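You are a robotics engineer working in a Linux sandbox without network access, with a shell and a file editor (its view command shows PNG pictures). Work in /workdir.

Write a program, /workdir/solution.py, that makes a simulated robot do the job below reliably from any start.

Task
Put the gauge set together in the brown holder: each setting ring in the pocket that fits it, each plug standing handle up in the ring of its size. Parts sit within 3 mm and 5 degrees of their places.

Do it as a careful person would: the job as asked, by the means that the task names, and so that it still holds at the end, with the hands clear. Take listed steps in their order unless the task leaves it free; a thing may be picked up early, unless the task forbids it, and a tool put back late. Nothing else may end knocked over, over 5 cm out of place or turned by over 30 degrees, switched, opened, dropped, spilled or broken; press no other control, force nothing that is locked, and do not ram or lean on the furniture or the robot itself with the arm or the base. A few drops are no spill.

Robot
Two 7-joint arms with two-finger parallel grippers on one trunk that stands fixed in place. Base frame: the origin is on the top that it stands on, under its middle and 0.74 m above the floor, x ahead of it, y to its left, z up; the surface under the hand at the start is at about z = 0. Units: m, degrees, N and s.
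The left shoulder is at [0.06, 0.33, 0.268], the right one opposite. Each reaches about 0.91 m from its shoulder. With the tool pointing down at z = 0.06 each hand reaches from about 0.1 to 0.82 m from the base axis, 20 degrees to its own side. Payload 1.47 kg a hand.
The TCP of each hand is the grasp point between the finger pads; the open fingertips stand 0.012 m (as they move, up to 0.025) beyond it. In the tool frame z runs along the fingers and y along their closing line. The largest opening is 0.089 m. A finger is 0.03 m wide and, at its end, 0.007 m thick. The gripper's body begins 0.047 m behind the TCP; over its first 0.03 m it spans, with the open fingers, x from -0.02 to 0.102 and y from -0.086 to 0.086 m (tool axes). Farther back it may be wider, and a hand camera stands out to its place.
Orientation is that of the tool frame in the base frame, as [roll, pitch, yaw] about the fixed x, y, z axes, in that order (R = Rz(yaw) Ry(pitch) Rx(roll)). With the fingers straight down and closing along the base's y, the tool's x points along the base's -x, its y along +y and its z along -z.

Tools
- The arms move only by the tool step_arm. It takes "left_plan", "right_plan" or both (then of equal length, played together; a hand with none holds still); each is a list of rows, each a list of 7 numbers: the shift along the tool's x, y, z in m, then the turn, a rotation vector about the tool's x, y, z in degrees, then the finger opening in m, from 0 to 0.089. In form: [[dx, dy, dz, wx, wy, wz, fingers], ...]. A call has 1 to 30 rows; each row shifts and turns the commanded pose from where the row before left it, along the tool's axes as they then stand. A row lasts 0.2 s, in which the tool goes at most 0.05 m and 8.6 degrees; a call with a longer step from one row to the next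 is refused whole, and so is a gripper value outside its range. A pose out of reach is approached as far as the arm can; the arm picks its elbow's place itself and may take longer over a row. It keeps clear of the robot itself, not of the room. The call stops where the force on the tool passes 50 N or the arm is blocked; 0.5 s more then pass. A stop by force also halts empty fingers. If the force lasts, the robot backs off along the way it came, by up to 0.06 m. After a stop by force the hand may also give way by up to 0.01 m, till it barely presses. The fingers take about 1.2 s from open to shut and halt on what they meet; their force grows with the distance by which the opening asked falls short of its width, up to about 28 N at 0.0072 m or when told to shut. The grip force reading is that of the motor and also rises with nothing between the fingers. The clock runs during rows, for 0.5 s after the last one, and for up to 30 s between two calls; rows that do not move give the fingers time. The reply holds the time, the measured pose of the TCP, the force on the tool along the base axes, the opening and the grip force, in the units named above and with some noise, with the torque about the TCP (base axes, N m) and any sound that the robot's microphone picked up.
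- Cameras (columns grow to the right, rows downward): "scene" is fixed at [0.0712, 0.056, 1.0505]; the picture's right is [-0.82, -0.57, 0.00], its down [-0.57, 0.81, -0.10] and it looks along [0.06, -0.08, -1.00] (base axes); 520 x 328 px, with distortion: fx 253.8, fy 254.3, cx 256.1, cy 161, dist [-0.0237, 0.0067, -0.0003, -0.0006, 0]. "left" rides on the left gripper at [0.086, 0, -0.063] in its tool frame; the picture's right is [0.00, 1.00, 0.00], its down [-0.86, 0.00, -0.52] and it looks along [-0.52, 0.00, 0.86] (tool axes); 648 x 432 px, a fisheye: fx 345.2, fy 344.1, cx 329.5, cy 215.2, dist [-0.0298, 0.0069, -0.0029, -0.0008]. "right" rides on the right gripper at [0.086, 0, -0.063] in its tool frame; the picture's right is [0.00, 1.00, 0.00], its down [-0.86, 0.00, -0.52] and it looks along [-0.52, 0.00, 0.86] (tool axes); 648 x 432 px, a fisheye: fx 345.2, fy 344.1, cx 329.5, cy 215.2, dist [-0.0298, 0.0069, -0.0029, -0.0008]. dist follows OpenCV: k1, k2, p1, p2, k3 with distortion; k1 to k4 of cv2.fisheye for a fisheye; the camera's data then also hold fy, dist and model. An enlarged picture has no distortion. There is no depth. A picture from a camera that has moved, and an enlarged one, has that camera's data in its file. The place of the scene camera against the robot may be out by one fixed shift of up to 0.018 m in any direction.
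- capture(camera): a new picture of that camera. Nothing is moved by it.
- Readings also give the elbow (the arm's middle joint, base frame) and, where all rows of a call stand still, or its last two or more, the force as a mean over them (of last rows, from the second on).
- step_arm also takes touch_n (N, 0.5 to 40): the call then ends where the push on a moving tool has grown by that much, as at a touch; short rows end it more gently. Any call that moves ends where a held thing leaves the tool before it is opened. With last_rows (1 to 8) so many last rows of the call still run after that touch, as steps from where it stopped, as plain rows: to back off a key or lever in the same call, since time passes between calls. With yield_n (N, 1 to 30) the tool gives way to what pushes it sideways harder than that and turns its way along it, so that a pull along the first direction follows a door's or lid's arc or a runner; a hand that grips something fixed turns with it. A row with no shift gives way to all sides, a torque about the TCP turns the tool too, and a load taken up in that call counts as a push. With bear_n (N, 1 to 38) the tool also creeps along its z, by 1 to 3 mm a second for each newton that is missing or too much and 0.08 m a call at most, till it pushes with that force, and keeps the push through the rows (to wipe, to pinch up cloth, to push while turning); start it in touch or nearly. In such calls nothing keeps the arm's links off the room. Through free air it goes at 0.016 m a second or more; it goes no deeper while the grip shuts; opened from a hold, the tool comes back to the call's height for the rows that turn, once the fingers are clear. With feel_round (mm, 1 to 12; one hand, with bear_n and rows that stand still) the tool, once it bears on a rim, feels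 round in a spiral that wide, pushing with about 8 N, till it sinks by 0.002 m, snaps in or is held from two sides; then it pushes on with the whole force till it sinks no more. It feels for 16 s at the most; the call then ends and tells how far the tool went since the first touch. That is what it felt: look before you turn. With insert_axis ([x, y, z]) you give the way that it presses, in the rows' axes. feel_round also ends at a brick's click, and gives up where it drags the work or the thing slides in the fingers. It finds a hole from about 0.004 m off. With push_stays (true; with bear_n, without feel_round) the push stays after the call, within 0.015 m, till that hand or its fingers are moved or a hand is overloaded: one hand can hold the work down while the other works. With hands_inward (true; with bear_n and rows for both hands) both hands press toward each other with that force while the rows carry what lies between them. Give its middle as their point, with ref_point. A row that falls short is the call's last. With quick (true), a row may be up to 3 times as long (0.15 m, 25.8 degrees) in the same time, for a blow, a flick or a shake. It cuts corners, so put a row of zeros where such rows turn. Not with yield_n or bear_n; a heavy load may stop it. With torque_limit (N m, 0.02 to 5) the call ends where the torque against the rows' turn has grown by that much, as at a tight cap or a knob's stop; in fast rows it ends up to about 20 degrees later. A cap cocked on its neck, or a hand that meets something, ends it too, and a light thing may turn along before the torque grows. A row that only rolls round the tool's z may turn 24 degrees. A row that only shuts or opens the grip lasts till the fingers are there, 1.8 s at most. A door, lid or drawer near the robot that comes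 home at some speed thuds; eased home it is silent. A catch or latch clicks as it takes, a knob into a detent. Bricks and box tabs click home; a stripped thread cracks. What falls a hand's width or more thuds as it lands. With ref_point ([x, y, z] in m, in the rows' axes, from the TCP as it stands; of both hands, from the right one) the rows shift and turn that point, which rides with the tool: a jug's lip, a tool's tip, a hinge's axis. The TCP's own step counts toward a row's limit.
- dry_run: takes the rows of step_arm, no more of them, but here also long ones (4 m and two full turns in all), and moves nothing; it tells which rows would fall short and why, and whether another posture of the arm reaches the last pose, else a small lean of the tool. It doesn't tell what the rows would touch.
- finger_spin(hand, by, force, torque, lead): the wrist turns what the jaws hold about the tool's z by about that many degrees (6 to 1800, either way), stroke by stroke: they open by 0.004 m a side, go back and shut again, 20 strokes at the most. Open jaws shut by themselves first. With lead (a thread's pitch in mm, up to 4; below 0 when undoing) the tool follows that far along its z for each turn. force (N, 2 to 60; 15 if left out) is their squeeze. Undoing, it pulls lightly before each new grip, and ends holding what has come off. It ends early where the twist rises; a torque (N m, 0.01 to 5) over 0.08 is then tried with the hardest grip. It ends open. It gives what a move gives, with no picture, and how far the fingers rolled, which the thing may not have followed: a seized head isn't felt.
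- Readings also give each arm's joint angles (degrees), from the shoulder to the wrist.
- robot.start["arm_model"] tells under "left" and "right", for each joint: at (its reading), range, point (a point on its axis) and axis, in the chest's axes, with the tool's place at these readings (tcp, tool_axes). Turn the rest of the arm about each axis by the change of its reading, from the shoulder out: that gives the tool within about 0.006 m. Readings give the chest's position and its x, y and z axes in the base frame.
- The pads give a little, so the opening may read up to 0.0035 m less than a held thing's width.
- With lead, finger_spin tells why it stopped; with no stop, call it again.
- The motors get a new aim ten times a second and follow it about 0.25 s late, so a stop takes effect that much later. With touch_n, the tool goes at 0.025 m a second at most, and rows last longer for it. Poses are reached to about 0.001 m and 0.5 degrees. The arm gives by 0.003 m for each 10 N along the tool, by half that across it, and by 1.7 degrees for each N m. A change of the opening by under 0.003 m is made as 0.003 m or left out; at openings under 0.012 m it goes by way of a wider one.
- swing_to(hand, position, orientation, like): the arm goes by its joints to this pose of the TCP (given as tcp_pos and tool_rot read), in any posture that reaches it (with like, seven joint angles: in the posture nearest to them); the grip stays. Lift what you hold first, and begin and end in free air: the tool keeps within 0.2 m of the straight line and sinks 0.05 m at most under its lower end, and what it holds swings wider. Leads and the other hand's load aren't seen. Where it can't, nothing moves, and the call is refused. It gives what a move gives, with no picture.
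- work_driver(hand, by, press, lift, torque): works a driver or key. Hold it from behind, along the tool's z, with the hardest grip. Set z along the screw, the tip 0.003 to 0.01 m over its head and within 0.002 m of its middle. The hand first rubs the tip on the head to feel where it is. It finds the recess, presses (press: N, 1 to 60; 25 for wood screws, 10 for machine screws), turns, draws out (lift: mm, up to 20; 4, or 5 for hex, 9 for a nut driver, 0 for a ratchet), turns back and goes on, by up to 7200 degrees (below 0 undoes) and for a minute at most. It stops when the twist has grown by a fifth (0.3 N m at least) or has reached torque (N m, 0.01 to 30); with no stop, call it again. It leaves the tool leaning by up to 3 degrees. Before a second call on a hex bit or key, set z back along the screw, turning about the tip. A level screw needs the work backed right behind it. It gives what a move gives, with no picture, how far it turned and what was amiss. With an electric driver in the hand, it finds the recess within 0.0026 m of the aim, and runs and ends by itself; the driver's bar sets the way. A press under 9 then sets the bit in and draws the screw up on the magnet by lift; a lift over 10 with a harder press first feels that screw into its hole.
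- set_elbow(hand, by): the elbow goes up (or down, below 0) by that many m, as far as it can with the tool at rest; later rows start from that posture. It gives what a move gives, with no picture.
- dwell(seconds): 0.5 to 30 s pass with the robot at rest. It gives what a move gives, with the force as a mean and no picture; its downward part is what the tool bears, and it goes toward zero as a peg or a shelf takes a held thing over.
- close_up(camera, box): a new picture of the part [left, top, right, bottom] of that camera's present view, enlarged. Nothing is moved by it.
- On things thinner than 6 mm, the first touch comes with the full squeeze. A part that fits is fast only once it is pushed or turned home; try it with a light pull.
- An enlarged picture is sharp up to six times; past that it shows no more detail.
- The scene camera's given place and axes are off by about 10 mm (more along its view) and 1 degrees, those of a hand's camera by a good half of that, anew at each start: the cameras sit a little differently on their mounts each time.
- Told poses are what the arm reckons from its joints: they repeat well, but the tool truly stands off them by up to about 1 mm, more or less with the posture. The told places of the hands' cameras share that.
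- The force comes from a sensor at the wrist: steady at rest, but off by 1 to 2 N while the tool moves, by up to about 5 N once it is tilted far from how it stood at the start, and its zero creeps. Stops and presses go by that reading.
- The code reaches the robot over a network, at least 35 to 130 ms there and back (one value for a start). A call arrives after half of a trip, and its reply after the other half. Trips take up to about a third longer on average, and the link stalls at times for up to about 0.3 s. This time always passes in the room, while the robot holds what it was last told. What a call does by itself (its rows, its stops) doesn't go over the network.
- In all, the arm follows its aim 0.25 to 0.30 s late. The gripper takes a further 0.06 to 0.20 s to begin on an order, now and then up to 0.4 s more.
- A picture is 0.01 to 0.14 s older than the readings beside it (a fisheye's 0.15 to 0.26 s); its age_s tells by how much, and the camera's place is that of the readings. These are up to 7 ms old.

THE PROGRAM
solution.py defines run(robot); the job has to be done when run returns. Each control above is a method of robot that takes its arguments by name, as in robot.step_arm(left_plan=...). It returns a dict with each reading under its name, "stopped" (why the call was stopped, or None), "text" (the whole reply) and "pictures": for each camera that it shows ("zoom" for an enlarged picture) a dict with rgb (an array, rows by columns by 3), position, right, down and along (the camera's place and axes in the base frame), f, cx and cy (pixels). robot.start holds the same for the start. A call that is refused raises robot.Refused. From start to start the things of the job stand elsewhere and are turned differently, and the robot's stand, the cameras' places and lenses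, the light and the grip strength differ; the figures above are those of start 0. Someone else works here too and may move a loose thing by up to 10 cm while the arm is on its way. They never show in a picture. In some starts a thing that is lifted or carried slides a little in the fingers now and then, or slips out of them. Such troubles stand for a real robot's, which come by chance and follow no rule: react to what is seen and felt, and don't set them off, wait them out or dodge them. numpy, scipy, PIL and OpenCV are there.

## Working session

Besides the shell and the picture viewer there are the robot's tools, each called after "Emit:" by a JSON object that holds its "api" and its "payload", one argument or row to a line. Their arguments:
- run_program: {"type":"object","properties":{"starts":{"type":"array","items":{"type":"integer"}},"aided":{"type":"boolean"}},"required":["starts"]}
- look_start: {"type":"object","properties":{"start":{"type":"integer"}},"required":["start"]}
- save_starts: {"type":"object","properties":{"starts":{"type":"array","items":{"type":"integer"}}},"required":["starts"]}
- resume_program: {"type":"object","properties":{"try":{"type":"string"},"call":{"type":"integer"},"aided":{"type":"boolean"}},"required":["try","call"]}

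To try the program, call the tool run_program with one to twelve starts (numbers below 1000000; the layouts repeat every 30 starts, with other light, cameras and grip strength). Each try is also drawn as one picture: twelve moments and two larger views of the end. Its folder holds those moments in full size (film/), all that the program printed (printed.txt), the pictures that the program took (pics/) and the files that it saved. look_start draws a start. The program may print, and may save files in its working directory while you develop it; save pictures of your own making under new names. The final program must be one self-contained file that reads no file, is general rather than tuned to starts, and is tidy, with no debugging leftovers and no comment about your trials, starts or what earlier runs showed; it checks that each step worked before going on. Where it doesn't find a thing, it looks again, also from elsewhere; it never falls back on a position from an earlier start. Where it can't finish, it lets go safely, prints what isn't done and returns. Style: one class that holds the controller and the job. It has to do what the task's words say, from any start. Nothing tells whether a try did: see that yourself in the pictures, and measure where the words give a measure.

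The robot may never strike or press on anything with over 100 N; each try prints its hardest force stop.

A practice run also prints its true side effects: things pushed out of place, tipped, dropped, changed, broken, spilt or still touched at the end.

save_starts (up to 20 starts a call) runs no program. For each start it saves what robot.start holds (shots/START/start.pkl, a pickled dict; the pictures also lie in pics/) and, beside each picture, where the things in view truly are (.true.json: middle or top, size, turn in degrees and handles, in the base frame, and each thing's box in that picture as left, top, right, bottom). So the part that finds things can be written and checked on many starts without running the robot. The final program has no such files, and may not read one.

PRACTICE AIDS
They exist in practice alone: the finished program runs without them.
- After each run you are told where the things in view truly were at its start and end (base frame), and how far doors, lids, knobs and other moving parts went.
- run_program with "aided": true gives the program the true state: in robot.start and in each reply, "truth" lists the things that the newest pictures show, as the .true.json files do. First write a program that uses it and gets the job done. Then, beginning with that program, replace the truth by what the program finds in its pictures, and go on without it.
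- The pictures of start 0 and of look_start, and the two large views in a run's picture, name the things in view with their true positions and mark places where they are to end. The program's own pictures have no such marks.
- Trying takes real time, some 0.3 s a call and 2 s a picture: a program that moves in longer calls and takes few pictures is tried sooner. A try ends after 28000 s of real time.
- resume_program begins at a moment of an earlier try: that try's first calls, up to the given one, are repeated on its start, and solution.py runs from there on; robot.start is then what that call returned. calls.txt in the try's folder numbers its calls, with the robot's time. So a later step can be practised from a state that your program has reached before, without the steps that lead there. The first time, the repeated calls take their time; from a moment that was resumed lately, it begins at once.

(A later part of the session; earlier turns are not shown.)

Emit:
{"api": "run_program", "payload": {
  "starts": [326,327,328,329,5002,5007,5012,5019,5025,5028,5034,5036]
}}

```text
start 326: the program ran to its end; ended at 670 s after 473 calls; force stops 0; side effects: none; picture: runs/036_start326/film.png
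truly, at the start (base frame, m): setting ring middle [0.313, 0.129, 0.009], turned -130.0 degrees; setting plug middle [0.306, -0.253, 0.043], turned -104.0 degrees; setting ring middle [0.379, 0.222, 0.009], turned -14.0 degrees; setting plug middle [0.282, -0.35, 0.043], turned -104.0 degrees; setting ring middle [0.355, -0.038, 0.009], turned 7.0 degrees; setting plug middle [0.317, -0.208, 0.043], turned -104.0 degrees; setting ring middle [0.079, 0.166, 0.009], turned 139.0 degrees; setting plug middle [0.466, -0.216, 0.035], turned 148.0 degrees; setting ring middle [0.196, 0.292, 0.009], turned 16.0 degrees; setting plug middle [0.142, -0.451, 0.035], turned 94.0 degrees; stock tub middle [0.5, 0.075, 0.03], turned -87.0 degrees; inner link middle [0.36, 0.51, 0.015], turned -88.0 degrees; inner link middle [0.29, 0.45, 0.015], turned -94.0 degrees; inner link middle [0.29, 0.57, 0.015], turned -87.0 degrees; outer plate middle [0.215, 0.449, 0.022], turned -90.0 degrees; outer plate middle [0.215, 0.561, 0.022], turned -90.0 degrees
truly, at the end (base frame, m): setting ring middle [0.176, 0.064, 0.021], turned -159.0 degrees; setting plug middle [0.176, 0.065, 0.047], turned -45.0 degrees; setting ring middle [0.175, 0.01, 0.021], turned -74.0 degrees; setting plug middle [0.175, 0.01, 0.047], turned -30.0 degrees; setting ring middle [0.175, -0.052, 0.021], turned -10.0 degrees; setting plug middle [0.175, -0.052, 0.047], turned -60.0 degrees; setting ring middle [0.175, -0.119, 0.021], turned 168.0 degrees; setting plug middle [0.175, -0.119, 0.047], turned 180.0 degrees; setting ring middle [0.176, -0.192, 0.021], turned 162.0 degrees; setting plug middle [0.176, -0.192, 0.047], turned -165.0 degrees
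All rings and plugs are in place.

start 327: the program ran to its end; ended at 641 s after 488 calls; force stops 0; side effects: none; picture: runs/036_start327/film.png
truly, at the start (base frame, m): setting ring middle [0.331, 0.099, 0.009], turned -37.0 degrees; setting plug middle [0.33, -0.371, 0.043], turned -92.0 degrees; setting ring middle [0.138, -0.015, 0.009], turned -50.0 degrees; setting plug middle [0.327, -0.471, 0.043], turned -92.0 degrees; setting ring middle [0.401, -0.185, 0.009], turned -126.0 degrees; setting plug middle [0.332, -0.325, 0.043], turned -92.0 degrees; setting ring middle [0.323, 0.168, 0.009], turned 100.0 degrees; setting plug middle [0.508, -0.275, 0.035], turned -97.0 degrees; setting ring middle [0.365, -0.023, 0.009], turned 178.0 degrees; setting plug middle [0.152, -0.375, 0.035], turned 2.0 degrees; stock tub middle [0.55, 0.025, 0.03], turned -87.0 degrees; inner link middle [0.34, 0.4, 0.015], turned -94.0 degrees; inner link middle [0.41, 0.46, 0.015], turned -88.0 degrees; outer plate middle [0.265, 0.399, 0.022], turned -90.0 degrees; outer plate middle [0.205, 0.399, 0.022], turned -90.0 degrees; gauge stand middle [0.328, -0.421, 0.012], turned -92.0 degrees
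truly, at the end (base frame, m): setting ring middle [0.225, 0.015, 0.021], turned -51.0 degrees; setting plug middle [0.225, 0.015, 0.047], turned -31.0 degrees; setting ring middle [0.225, -0.041, 0.021], turned -140.0 degrees; setting plug middle [0.225, -0.041, 0.047], turned -15.0 degrees; setting ring middle [0.225, -0.102, 0.021], turned -145.0 degrees; setting plug middle [0.225, -0.102, 0.047], turned -60.0 degrees; setting ring middle [0.225, -0.169, 0.021], turned 55.0 degrees; setting plug middle [0.226, -0.169, 0.047], turned -75.0 degrees; setting ring middle [0.226, -0.242, 0.021], turned 154.0 degrees; setting plug middle [0.226, -0.242, 0.047], turned -1.0 degrees
Trouble with the 25 mm plug: the arm does not get down to it.
All rings and plugs are in place.

start 328: the program ran to its end; ended at 823 s after 607 calls; force stops 0; side effects: none; picture: runs/036_start328/film.png
truly, at the start (base frame, m): setting ring middle [0.275, 0.221, 0.009], turned -87.0 degrees; setting plug middle [0.504, -0.366, 0.043], turned -86.0 degrees; setting ring middle [0.457, -0.015, 0.009], turned 153.0 degrees; setting plug middle [0.51, -0.466, 0.043], turned -86.0 degrees; setting ring middle [0.417, -0.211, 0.009], turned -42.0 degrees; setting plug middle [0.501, -0.32, 0.043], turned -86.0 degrees; setting ring middle [0.545, 0.144, 0.009], turned -172.0 degrees; setting plug middle [0.324, -0.434, 0.035], turned -120.0 degrees; setting ring middle [0.22, 0.143, 0.009], turned 43.0 degrees; setting plug middle [0.38, -0.553, 0.035], turned 91.0 degrees; stock tub middle [0.6, -0.025, 0.03], turned -87.0 degrees; inner link middle [0.39, 0.35, 0.015], turned -94.0 degrees; outer plate middle [0.315, 0.349, 0.022], turned -90.0 degrees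; inner link middle [0.46, 0.41, 0.015], turned -88.0 degrees; outer plate middle [0.255, 0.349, 0.022], turned -90.0 degrees; gauge stand middle [0.507, -0.416, 0.012], turned -86.0 degrees
truly, at the end (base frame, m): setting ring middle [0.275, -0.036, 0.021], turned -102.0 degrees; setting plug middle [0.275, -0.036, 0.047], turned -46.0 degrees; setting ring middle [0.275, -0.091, 0.021], turned -154.0 degrees; setting plug middle [0.275, -0.091, 0.047], turned -44.0 degrees; setting ring middle [0.275, -0.152, 0.021], turned -32.0 degrees; setting plug middle [0.275, -0.152, 0.047], turned -61.0 degrees; setting ring middle [0.275, -0.219, 0.021], turned 143.0 degrees; setting plug middle [0.275, -0.219, 0.047], turned -76.0 degrees; setting ring middle [0.276, -0.292, 0.021], turned 14.0 degrees; setting plug middle [0.276, -0.292, 0.047], turned 135.0 degrees
Trouble with the 12 mm ring: the left hand did not arrive: stopped in row 6 (left hand): the held thing left the tool; the commanded pose is now the measured one.
Trouble with the 12 mm ring: the left hand did not arrive: stopped in row 6 (left hand): the held thing left the tool; the commanded pose is now the measured one.
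Trouble with the 20 mm plug: the right hand did not arrive: stopped in row 5 (right hand): the held thing left the tool; the commanded pose is now the measured one.
Trouble with the 25 mm plug: the right hand did not arrive: stopped in row 6 (right hand): the held thing left the tool; the commanded pose is now the measured one.
All rings and plugs are in place.

start 329: the program ran to its end; ended at 691 s after 495 calls; force stops 0; side effects: none; picture: runs/036_start329/film.png
truly, at the start (base frame, m): setting ring middle [0.19, 0.076, 0.009], turned 164.0 degrees; setting plug middle [0.508, -0.504, 0.043], turned -101.0 degrees; setting ring middle [0.393, -0.261, 0.009], turned -33.0 degrees; setting plug middle [0.489, -0.602, 0.043], turned -101.0 degrees; setting ring middle [0.483, -0.206, 0.009], turned 95.0 degrees; setting plug middle [0.517, -0.459, 0.043], turned -101.0 degrees; setting ring middle [0.125, 0.166, 0.009], turned -98.0 degrees; setting plug middle [0.3, -0.586, 0.035], turned 115.0 degrees; setting ring middle [0.373, 0.079, 0.009], turned -11.0 degrees; setting plug middle [0.406, -0.394, 0.035], turned 23.0 degrees; inner link middle [0.39, 0.25, 0.015], turned -94.0 degrees; outer plate middle [0.315, 0.249, 0.022], turned -90.0 degrees; outer plate middle [0.255, 0.249, 0.022], turned -90.0 degrees; inner link middle [0.46, 0.31, 0.015], turned -88.0 degrees; plate rest middle [0.285, 0.305, 0.01], turned -90.0 degrees; outer plate middle [0.315, 0.361, 0.022], turned -90.0 degrees
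truly, at the end (base frame, m): setting ring middle [0.276, -0.136, 0.021], turned 118.0 degrees; setting plug middle [0.276, -0.136, 0.047], turned -30.0 degrees; setting ring middle [0.276, -0.19, 0.021], turned -3.0 degrees; setting plug middle [0.276, -0.19, 0.047], turned -44.0 degrees; setting ring middle [0.276, -0.252, 0.021], turned 110.0 degrees; setting plug middle [0.276, -0.252, 0.047], turned -60.0 degrees; setting ring middle [0.275, -0.319, 0.021], turned -140.0 degrees; setting plug middle [0.275, -0.319, 0.047], turned -180.0 degrees; setting ring middle [0.275, -0.392, 0.021], turned -64.0 degrees; setting plug middle [0.275, -0.391, 0.047], turned 33.0 degrees
Trouble with the 12 mm plug: the right hand did not arrive: out of reach.
Trouble with the right hand: the right hand did not arrive: out of reach.
All rings and plugs are in place.

start 5002: the program ran to its end; ended at 610 s after 460 calls; force stops 0; side effects: none; picture: runs/036_start5002/film.png
truly, at the start (base frame, m): setting ring middle [0.047, -0.093, 0.009], turned 167.0 degrees; setting plug middle [0.441, -0.52, 0.043], turned -106.0 degrees; setting ring middle [0.091, 0.093, 0.009], turned 2.0 degrees; setting plug middle [0.414, -0.617, 0.043], turned -106.0 degrees; setting ring middle [0.416, -0.269, 0.009], turned -74.0 degrees; setting plug middle [0.453, -0.476, 0.043], turned -106.0 degrees; setting ring middle [0.454, -0.112, 0.009], turned -140.0 degrees; setting plug middle [0.275, -0.453, 0.041], turned -166.0 degrees; setting ring middle [0.348, 0.117, 0.009], turned -176.0 degrees; setting plug middle [0.188, -0.482, 0.035], turned -179.0 degrees; stock tub middle [0.6, -0.125, 0.03], turned -87.0 degrees; inner link middle [0.39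, 0.25, 0.015], turned -94.0 degrees; gauge stand middle [0.427, -0.569, 0.012], turned -106.0 degrees; outer plate middle [0.315, 0.249, 0.022], turned -90.0 degrees; inner link middle [0.46, 0.31, 0.015], turned -88.0 degrees; outer plate middle [0.255, 0.249, 0.022], turned -90.0 degrees
truly, at the end (base frame, m): setting ring middle [0.275, -0.135, 0.021], turned 137.0 degrees; setting plug middle [0.275, -0.135, 0.047], turned -31.0 degrees; setting ring middle [0.275, -0.191, 0.021], turned -102.0 degrees; setting plug middle [0.275, -0.19, 0.047], turned -75.0 degrees; setting ring middle [0.275, -0.252, 0.021], turned -59.0 degrees; setting plug middle [0.275, -0.252, 0.047], turned -75.0 degrees; setting ring middle [0.275, -0.319, 0.021], turned 175.0 degrees; setting plug middle [0.275, -0.319, 0.047], turned -150.0 degrees; setting ring middle [0.275, -0.392, 0.021], turned 139.0 degrees; setting plug middle [0.275, -0.392, 0.047], turned -165.0 degrees
All rings and plugs are in place.

start 5007: the program ran to its end; ended at 682 s after 514 calls; force stops 0; side effects: none; picture: runs/036_start5007/film.png
truly, at the start (base frame, m): setting ring middle [0.331, 0.099, 0.009], turned -37.0 degrees; setting plug middle [0.33, -0.371, 0.043], turned -92.0 degrees; setting ring middle [0.138, -0.015, 0.009], turned -50.0 degrees; setting plug middle [0.327, -0.471, 0.043], turned -92.0 degrees; setting ring middle [0.401, -0.185, 0.009], turned -126.0 degrees; setting plug middle [0.332, -0.325, 0.043], turned -92.0 degrees; setting ring middle [0.323, 0.168, 0.009], turned 100.0 degrees; setting plug middle [0.508, -0.275, 0.035], turned -97.0 degrees; setting ring middle [0.365, -0.023, 0.009], turned 178.0 degrees; setting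 plug middle [0.152, -0.375, 0.035], turned 2.0 degrees; stock tub middle [0.55, 0.025, 0.03], turned -87.0 degrees; gauge stand middle [0.328, -0.421, 0.012], turned -92.0 degrees; inner link middle [0.34, 0.4, 0.015], turned -94.0 degrees; outer plate middle [0.265, 0.399, 0.022], turned -90.0 degrees; outer plate middle [0.205, 0.399, 0.022], turned -90.0 degrees
truly, at the end (base frame, m): setting ring middle [0.225, 0.015, 0.021], turned -24.0 degrees; setting plug middle [0.225, 0.015, 0.047], turned -45.0 degrees; setting ring middle [0.225, -0.041, 0.021], turned -129.0 degrees; setting plug middle [0.225, -0.041, 0.047], turned -15.0 degrees; setting ring middle [0.225, -0.102, 0.021], turned -142.0 degrees; setting plug middle [0.225, -0.102, 0.047], turned -60.0 degrees; setting ring middle [0.225, -0.169, 0.021], turned 80.0 degrees; setting plug middle [0.226, -0.169, 0.047], turned -60.0 degrees; setting ring middle [0.226, -0.242, 0.021], turned 148.0 degrees; setting plug middle [0.226, -0.242, 0.047], turned 0.0 degrees
Trouble with the 8 mm ring: it is no longer where it was.
Trouble with the 12 mm ring: the left hand did not arrive: stopped in row 6 (left hand): the held thing left the tool; the commanded pose is now the measured one.
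All rings and plugs are in place.

start 5012: the program ran to its end; ended at 766 s after 608 calls; force stops 0; side effects: none; picture: runs/036_start5012/film.png
truly, at the start (base frame, m): setting ring middle [0.34, 0.203, 0.009], turned -4.0 degrees; setting plug middle [0.45, -0.38, 0.043], turned -54.0 degrees; setting ring middle [0.484, -0.054, 0.009], turned 94.0 degrees; setting plug middle [0.509, -0.461, 0.043], turned -54.0 degrees; setting ring middle [0.437, 0.066, 0.009], turned 25.0 degrees; setting plug middle [0.423, -0.342, 0.043], turned -54.0 degrees; setting ring middle [0.257, 0.176, 0.009], turned -86.0 degrees; setting plug middle [0.408, -0.124, 0.035], turned 25.0 degrees; setting ring middle [0.16, 0.222, 0.009], turned 44.0 degrees; setting plug middle [0.291, -0.584, 0.035], turned 149.0 degrees; inner link middle [0.39, 0.4, 0.015], turned -94.0 degrees; stock tub middle [0.6, 0.025, 0.03], turned -87.0 degrees; outer plate middle [0.315, 0.399, 0.022], turned -90.0 degrees; inner link middle [0.46, 0.46, 0.015], turned -88.0 degrees; outer plate middle [0.255, 0.399, 0.022], turned -90.0 degrees; inner link middle [0.39, 0.52, 0.015], turned -87.0 degrees
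truly, at the end (base frame, m): setting ring middle [0.275, 0.014, 0.021], turned -34.0 degrees; setting plug middle [0.275, 0.014, 0.047], turned 15.0 degrees; setting ring middle [0.275, -0.04, 0.021], turned 153.0 degrees; setting plug middle [0.275, -0.04, 0.047], turned 15.0 degrees; setting ring middle [0.275, -0.102, 0.021], turned 55.0 degrees; setting plug middle [0.275, -0.103, 0.047], turned 0.0 degrees; setting ring middle [0.275, -0.169, 0.021], turned -100.0 degrees; setting plug middle [0.275, -0.169, 0.047], turned 16.0 degrees; setting ring middle [0.274, -0.241, 0.021], turned 133.0 degrees; setting plug middle [0.274, -0.241, 0.047], turned -135.0 degrees
Trouble with the 12 mm ring: the right hand did not arrive: stopped in row 11 (right hand): the held thing left the tool; the commanded pose is now the measured one.
Trouble with the 16 mm plug: the right hand did not arrive: stopped in row 5 (right hand): the held thing left the tool; the commanded pose is now the measured one.
Trouble with the 25 mm plug: the right hand did not arrive: stopped in row 6 (right hand): the held thing left the tool; the commanded pose is now the measured one.
All rings and plugs are in place.

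start 5019: the program ran to its end; ended at 647 s after 491 calls; force stops 0; side effects: none; picture: runs/036_start5019/film.png
truly, at the start (base frame, m): setting ring middle [0.21, 0.162, 0.009], turned 175.0 degrees; setting plug middle [0.323, -0.316, 0.043], turned -90.0 degrees; setting ring middle [0.37, -0.083, 0.009], turned 26.0 degrees; setting plug middle [0.322, -0.415, 0.043], turned -90.0 degrees; setting ring middle [0.454, -0.229, 0.009], turned -157.0 degrees; setting plug middle [0.323, -0.269, 0.043], turned -90.0 degrees; setting ring middle [0.337, 0.092, 0.009], turned 161.0 degrees; setting plug middle [0.451, -0.319, 0.035], turned 77.0 degrees; setting ring middle [0.409, 0.216, 0.009], turned -42.0 degrees; setting plug middle [0.23, -0.441, 0.035], turned -169.0 degrees; stock tub middle [0.55, 0.025, 0.03], turned -87.0 degrees; inner link middle [0.34, 0.4, 0.015], turned -94.0 degrees; outer plate middle [0.265, 0.399, 0.022], turned -90.0 degrees; gauge stand middle [0.323, -0.365, 0.012], turned -90.0 degrees; outer plate middle [0.205, 0.399, 0.022], turned -90.0 degrees
truly, at the end (base frame, m): setting ring middle [0.226, 0.014, 0.021], turned 160.0 degrees; setting plug middle [0.226, 0.014, 0.047], turned -46.0 degrees; setting ring middle [0.226, -0.041, 0.021], turned 57.0 degrees; setting plug middle [0.226, -0.041, 0.047], turned -14.0 degrees; setting ring middle [0.225, -0.101, 0.021], turned -110.0 degrees; setting plug middle [0.224, -0.101, 0.047], turned -60.0 degrees; setting ring middle [0.226, -0.169, 0.021], turned 130.0 degrees; setting plug middle [0.226, -0.169, 0.047], turned 105.0 degrees; setting ring middle [0.225, -0.242, 0.021], turned -102.0 degrees; setting plug middle [0.225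, -0.242, 0.047], turned -135.0 degrees
Trouble with the 12 mm ring: it is no longer where it was.
All rings and plugs are in place.

start 5025: the program ran to its end; ended at 665 s after 507 calls; force stops 0; side effects: none; picture: runs/036_start5025/film.png
truly, at the start (base frame, m): setting ring middle [0.379, 0.33, 0.009], turned 148.0 degrees; setting plug middle [0.254, -0.259, 0.043], turned -78.0 degrees; setting ring middle [0.3, 0.295, 0.009], turned 92.0 degrees; setting plug middle [0.275, -0.357, 0.043], turned -78.0 degrees; setting ring middle [0.058, 0.213, 0.009], turned 60.0 degrees; setting plug middle [0.244, -0.214, 0.043], turned -78.0 degrees; setting ring middle [0.322, 0.407, 0.009], turned -117.0 degrees; setting plug middle [0.358, -0.075, 0.035], turned 74.0 degrees; setting ring middle [0.34, 0.195, 0.009], turned -81.0 degrees; setting plug middle [0.315, -0.135, 0.035], turned 88.0 degrees; stock tub middle [0.55, 0.175, 0.03], turned -87.0 degrees; inner link middle [0.34, 0.55, 0.015], turned -94.0 degrees; inner link middle [0.41, 0.61, 0.015], turned -88.0 degrees; outer plate middle [0.265, 0.549, 0.022], turned -90.0 degrees; inner link middle [0.34, 0.67, 0.015], turned -87.0 degrees; outer plate middle [0.205, 0.549, 0.022], turned -90.0 degrees
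truly, at the end (base frame, m): setting ring middle [0.225, 0.164, 0.021], turned 103.0 degrees; setting plug middle [0.225, 0.164, 0.047], turned -15.0 degrees; setting ring middle [0.226, 0.109, 0.021], turned 47.0 degrees; setting plug middle [0.226, 0.109, 0.047], turned -14.0 degrees; setting ring middle [0.226, 0.048, 0.021], turned -135.0 degrees; setting plug middle [0.226, 0.048, 0.047], turned -75.0 degrees; setting ring middle [0.225, -0.019, 0.021], turned 169.0 degrees; setting plug middle [0.225, -0.019, 0.047], turned 75.0 degrees; setting ring middle [0.226, -0.092, 0.021], turned -111.0 degrees; setting plug middle [0.226, -0.092, 0.047], turned 75.0 degrees
All rings and plugs are in place.

start 5028: the program ran to its end; ended at 760 s after 566 calls; force stops 0; side effects: none; picture: runs/036_start5028/film.png
truly, at the start (base frame, m): setting ring middle [0.36, 0.082, 0.009], turned -46.0 degrees; setting plug middle [0.302, -0.453, 0.043], turned -78.0 degrees; setting ring middle [0.393, -0.169, 0.009], turned 144.0 degrees; setting plug middle [0.323, -0.551, 0.043], turned -78.0 degrees; setting ring middle [0.117, -0.046, 0.009], turned 2.0 degrees; setting plug middle [0.292, -0.408, 0.043], turned -78.0 degrees; setting ring middle [0.481, 0.055, 0.009], turned 90.0 degrees; setting plug middle [0.55, -0.387, 0.035], turned -56.0 degrees; setting ring middle [0.456, -0.08, 0.009], turned 126.0 degrees; setting plug middle [0.436, -0.292, 0.035], turned 2.0 degrees; gauge stand middle [0.312, -0.502, 0.012], turned -78.0 degrees; stock tub middle [0.6, -0.025, 0.03], turned -87.0 degrees; outer plate middle [0.315, 0.349, 0.022], turned -90.0 degrees; inner link middle [0.39, 0.35, 0.015], turned -94.0 degrees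; outer plate middle [0.255, 0.349, 0.022], turned -90.0 degrees; inner link middle [0.46, 0.41, 0.015], turned -88.0 degrees
truly, at the end (base frame, m): setting ring middle [0.274, -0.036, 0.021], turned -45.0 degrees; setting plug middle [0.274, -0.036, 0.047], turned -14.0 degrees; setting ring middle [0.276, -0.091, 0.021], turned 161.0 degrees; setting plug middle [0.276, -0.091, 0.047], turned -16.0 degrees; setting ring middle [0.275, -0.151, 0.021], turned -28.0 degrees; setting plug middle [0.275, -0.151, 0.047], turned 0.0 degrees; setting ring middle [0.275, -0.219, 0.021], turned 59.0 degrees; setting plug middle [0.275, -0.219, 0.047], turned -15.0 degrees; setting ring middle [0.275, -0.291, 0.021], turned 110.0 degrees; setting plug middle [0.275, -0.291, 0.047], turned 0.0 degrees
Trouble with the 8 mm ring: the left hand did not arrive: stopped in row 4 (left hand): the held thing left the tool; the commanded pose is now the measured one.
Trouble with the 25 mm ring: it is no longer where it was.
Trouble with the 16 mm plug: the right hand did not arrive: stopped in row 5 (right hand): the held thing left the tool; the commanded pose is now the measured one.
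All rings and plugs are in place.

start 5034: the program ran to its end; ended at 602 s after 466 calls; force stops 0; side effects: none; picture: runs/036_start5034/film.png
truly, at the start (base frame, m): setting ring middle [0.088, -0.15, 0.009], turned -178.0 degrees; setting plug middle [0.436, -0.323, 0.043], turned -61.0 degrees; setting ring middle [0.491, -0.122, 0.009], turned -61.0 degrees; setting plug middle [0.485, -0.41, 0.043], turned -61.0 degrees; setting ring middle [0.365, 0.194, 0.009], turned 1.0 degrees; setting plug middle [0.414, -0.283, 0.043], turned -61.0 degrees; setting ring middle [0.134, -0.024, 0.009], turned -48.0 degrees; setting plug middle [0.443, -0.557, 0.035], turned 59.0 degrees; setting ring middle [0.391, -0.11, 0.009], turned -39.0 degrees; setting plug middle [0.2, -0.544, 0.035], turned 152.0 degrees; gauge stand middle [0.461, -0.367, 0.012], turned -61.0 degrees; stock tub middle [0.6, -0.025, 0.03], turned -87.0 degrees; inner link middle [0.39, 0.35, 0.015], turned -94.0 degrees; outer plate middle [0.315, 0.349, 0.022], turned -90.0 degrees; outer plate middle [0.255, 0.349, 0.022], turned -90.0 degrees; inner link middle [0.46, 0.41, 0.015], turned -88.0 degrees
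truly, at the end (base frame, m): setting ring middle [0.275, -0.036, 0.021], turned 167.0 degrees; setting plug middle [0.276, -0.036, 0.047], turned -15.0 degrees; setting ring middle [0.275, -0.091, 0.021], turned -77.0 degrees; setting plug middle [0.275, -0.091, 0.047], turned 14.0 degrees; setting ring middle [0.275, -0.152, 0.021], turned -30.0 degrees; setting plug middle [0.276, -0.152, 0.047], turned -15.0 degrees; setting ring middle [0.276, -0.22, 0.021], turned -47.0 degrees; setting plug middle [0.276, -0.22, 0.047], turned 105.0 degrees; setting ring middle [0.275, -0.292, 0.021], turned -25.0 degrees; setting plug middle [0.275, -0.293, 0.047], turned -134.0 degrees
All rings and plugs are in place.

start 5036: the program ran to its end; ended at 740 s after 543 calls; force stops 0; side effects: none; picture: runs/036_start5036/film.png
truly, at the start (base frame, m): setting ring middle [0.313, 0.129, 0.009], turned -130.0 degrees; setting plug middle [0.306, -0.253, 0.043], turned -104.0 degrees; setting ring middle [0.379, 0.222, 0.009], turned -14.0 degrees; setting plug middle [0.282, -0.35, 0.043], turned -104.0 degrees; setting ring middle [0.355, -0.038, 0.009], turned 7.0 degrees; setting plug middle [0.317, -0.208, 0.043], turned -104.0 degrees; setting ring middle [0.079, 0.166, 0.009], turned 139.0 degrees; setting plug middle [0.466, -0.216, 0.035], turned 148.0 degrees; setting ring middle [0.196, 0.292, 0.009], turned 16.0 degrees; setting plug middle [0.142, -0.451, 0.035], turned 94.0 degrees; stock tub middle [0.5, 0.075, 0.03], turned -87.0 degrees; inner link middle [0.36, 0.51, 0.015], turned -88.0 degrees; inner link middle [0.29, 0.45, 0.015], turned -94.0 degrees; inner link middle [0.29, 0.57, 0.015], turned -87.0 degrees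; outer plate middle [0.215, 0.449, 0.022], turned -90.0 degrees; outer plate middle [0.215, 0.561, 0.022], turned -90.0 degrees
truly, at the end (base frame, m): setting ring middle [0.175, 0.065, 0.021], turned -160.0 degrees; setting plug middle [0.175, 0.065, 0.047], turned -45.0 degrees; setting ring middle [0.175, 0.009, 0.021], turned -74.0 degrees; setting plug middle [0.176, 0.009, 0.047], turned -30.0 degrees; setting ring middle [0.175, -0.052, 0.021], turned -11.0 degrees; setting plug middle [0.176, -0.052, 0.047], turned -60.0 degrees; setting ring middle [0.175, -0.119, 0.021], turned -99.0 degrees; setting plug middle [0.175, -0.119, 0.047], turned 180.0 degrees; setting ring middle [0.176, -0.192, 0.021], turned 165.0 degrees; setting plug middle [0.176, -0.192, 0.047], turned -165.0 degrees
Trouble with the 20 mm ring: the left hand was stopped on its way: stopped (left hand): the held thing left the tool; the commanded pose is now the measured one.
Trouble with the 20 mm plug: the right hand did not arrive: stopped in row 6 (right hand): the held thing left the tool; the commanded pose is now the measured one.
All rings and plugs are in place.
```

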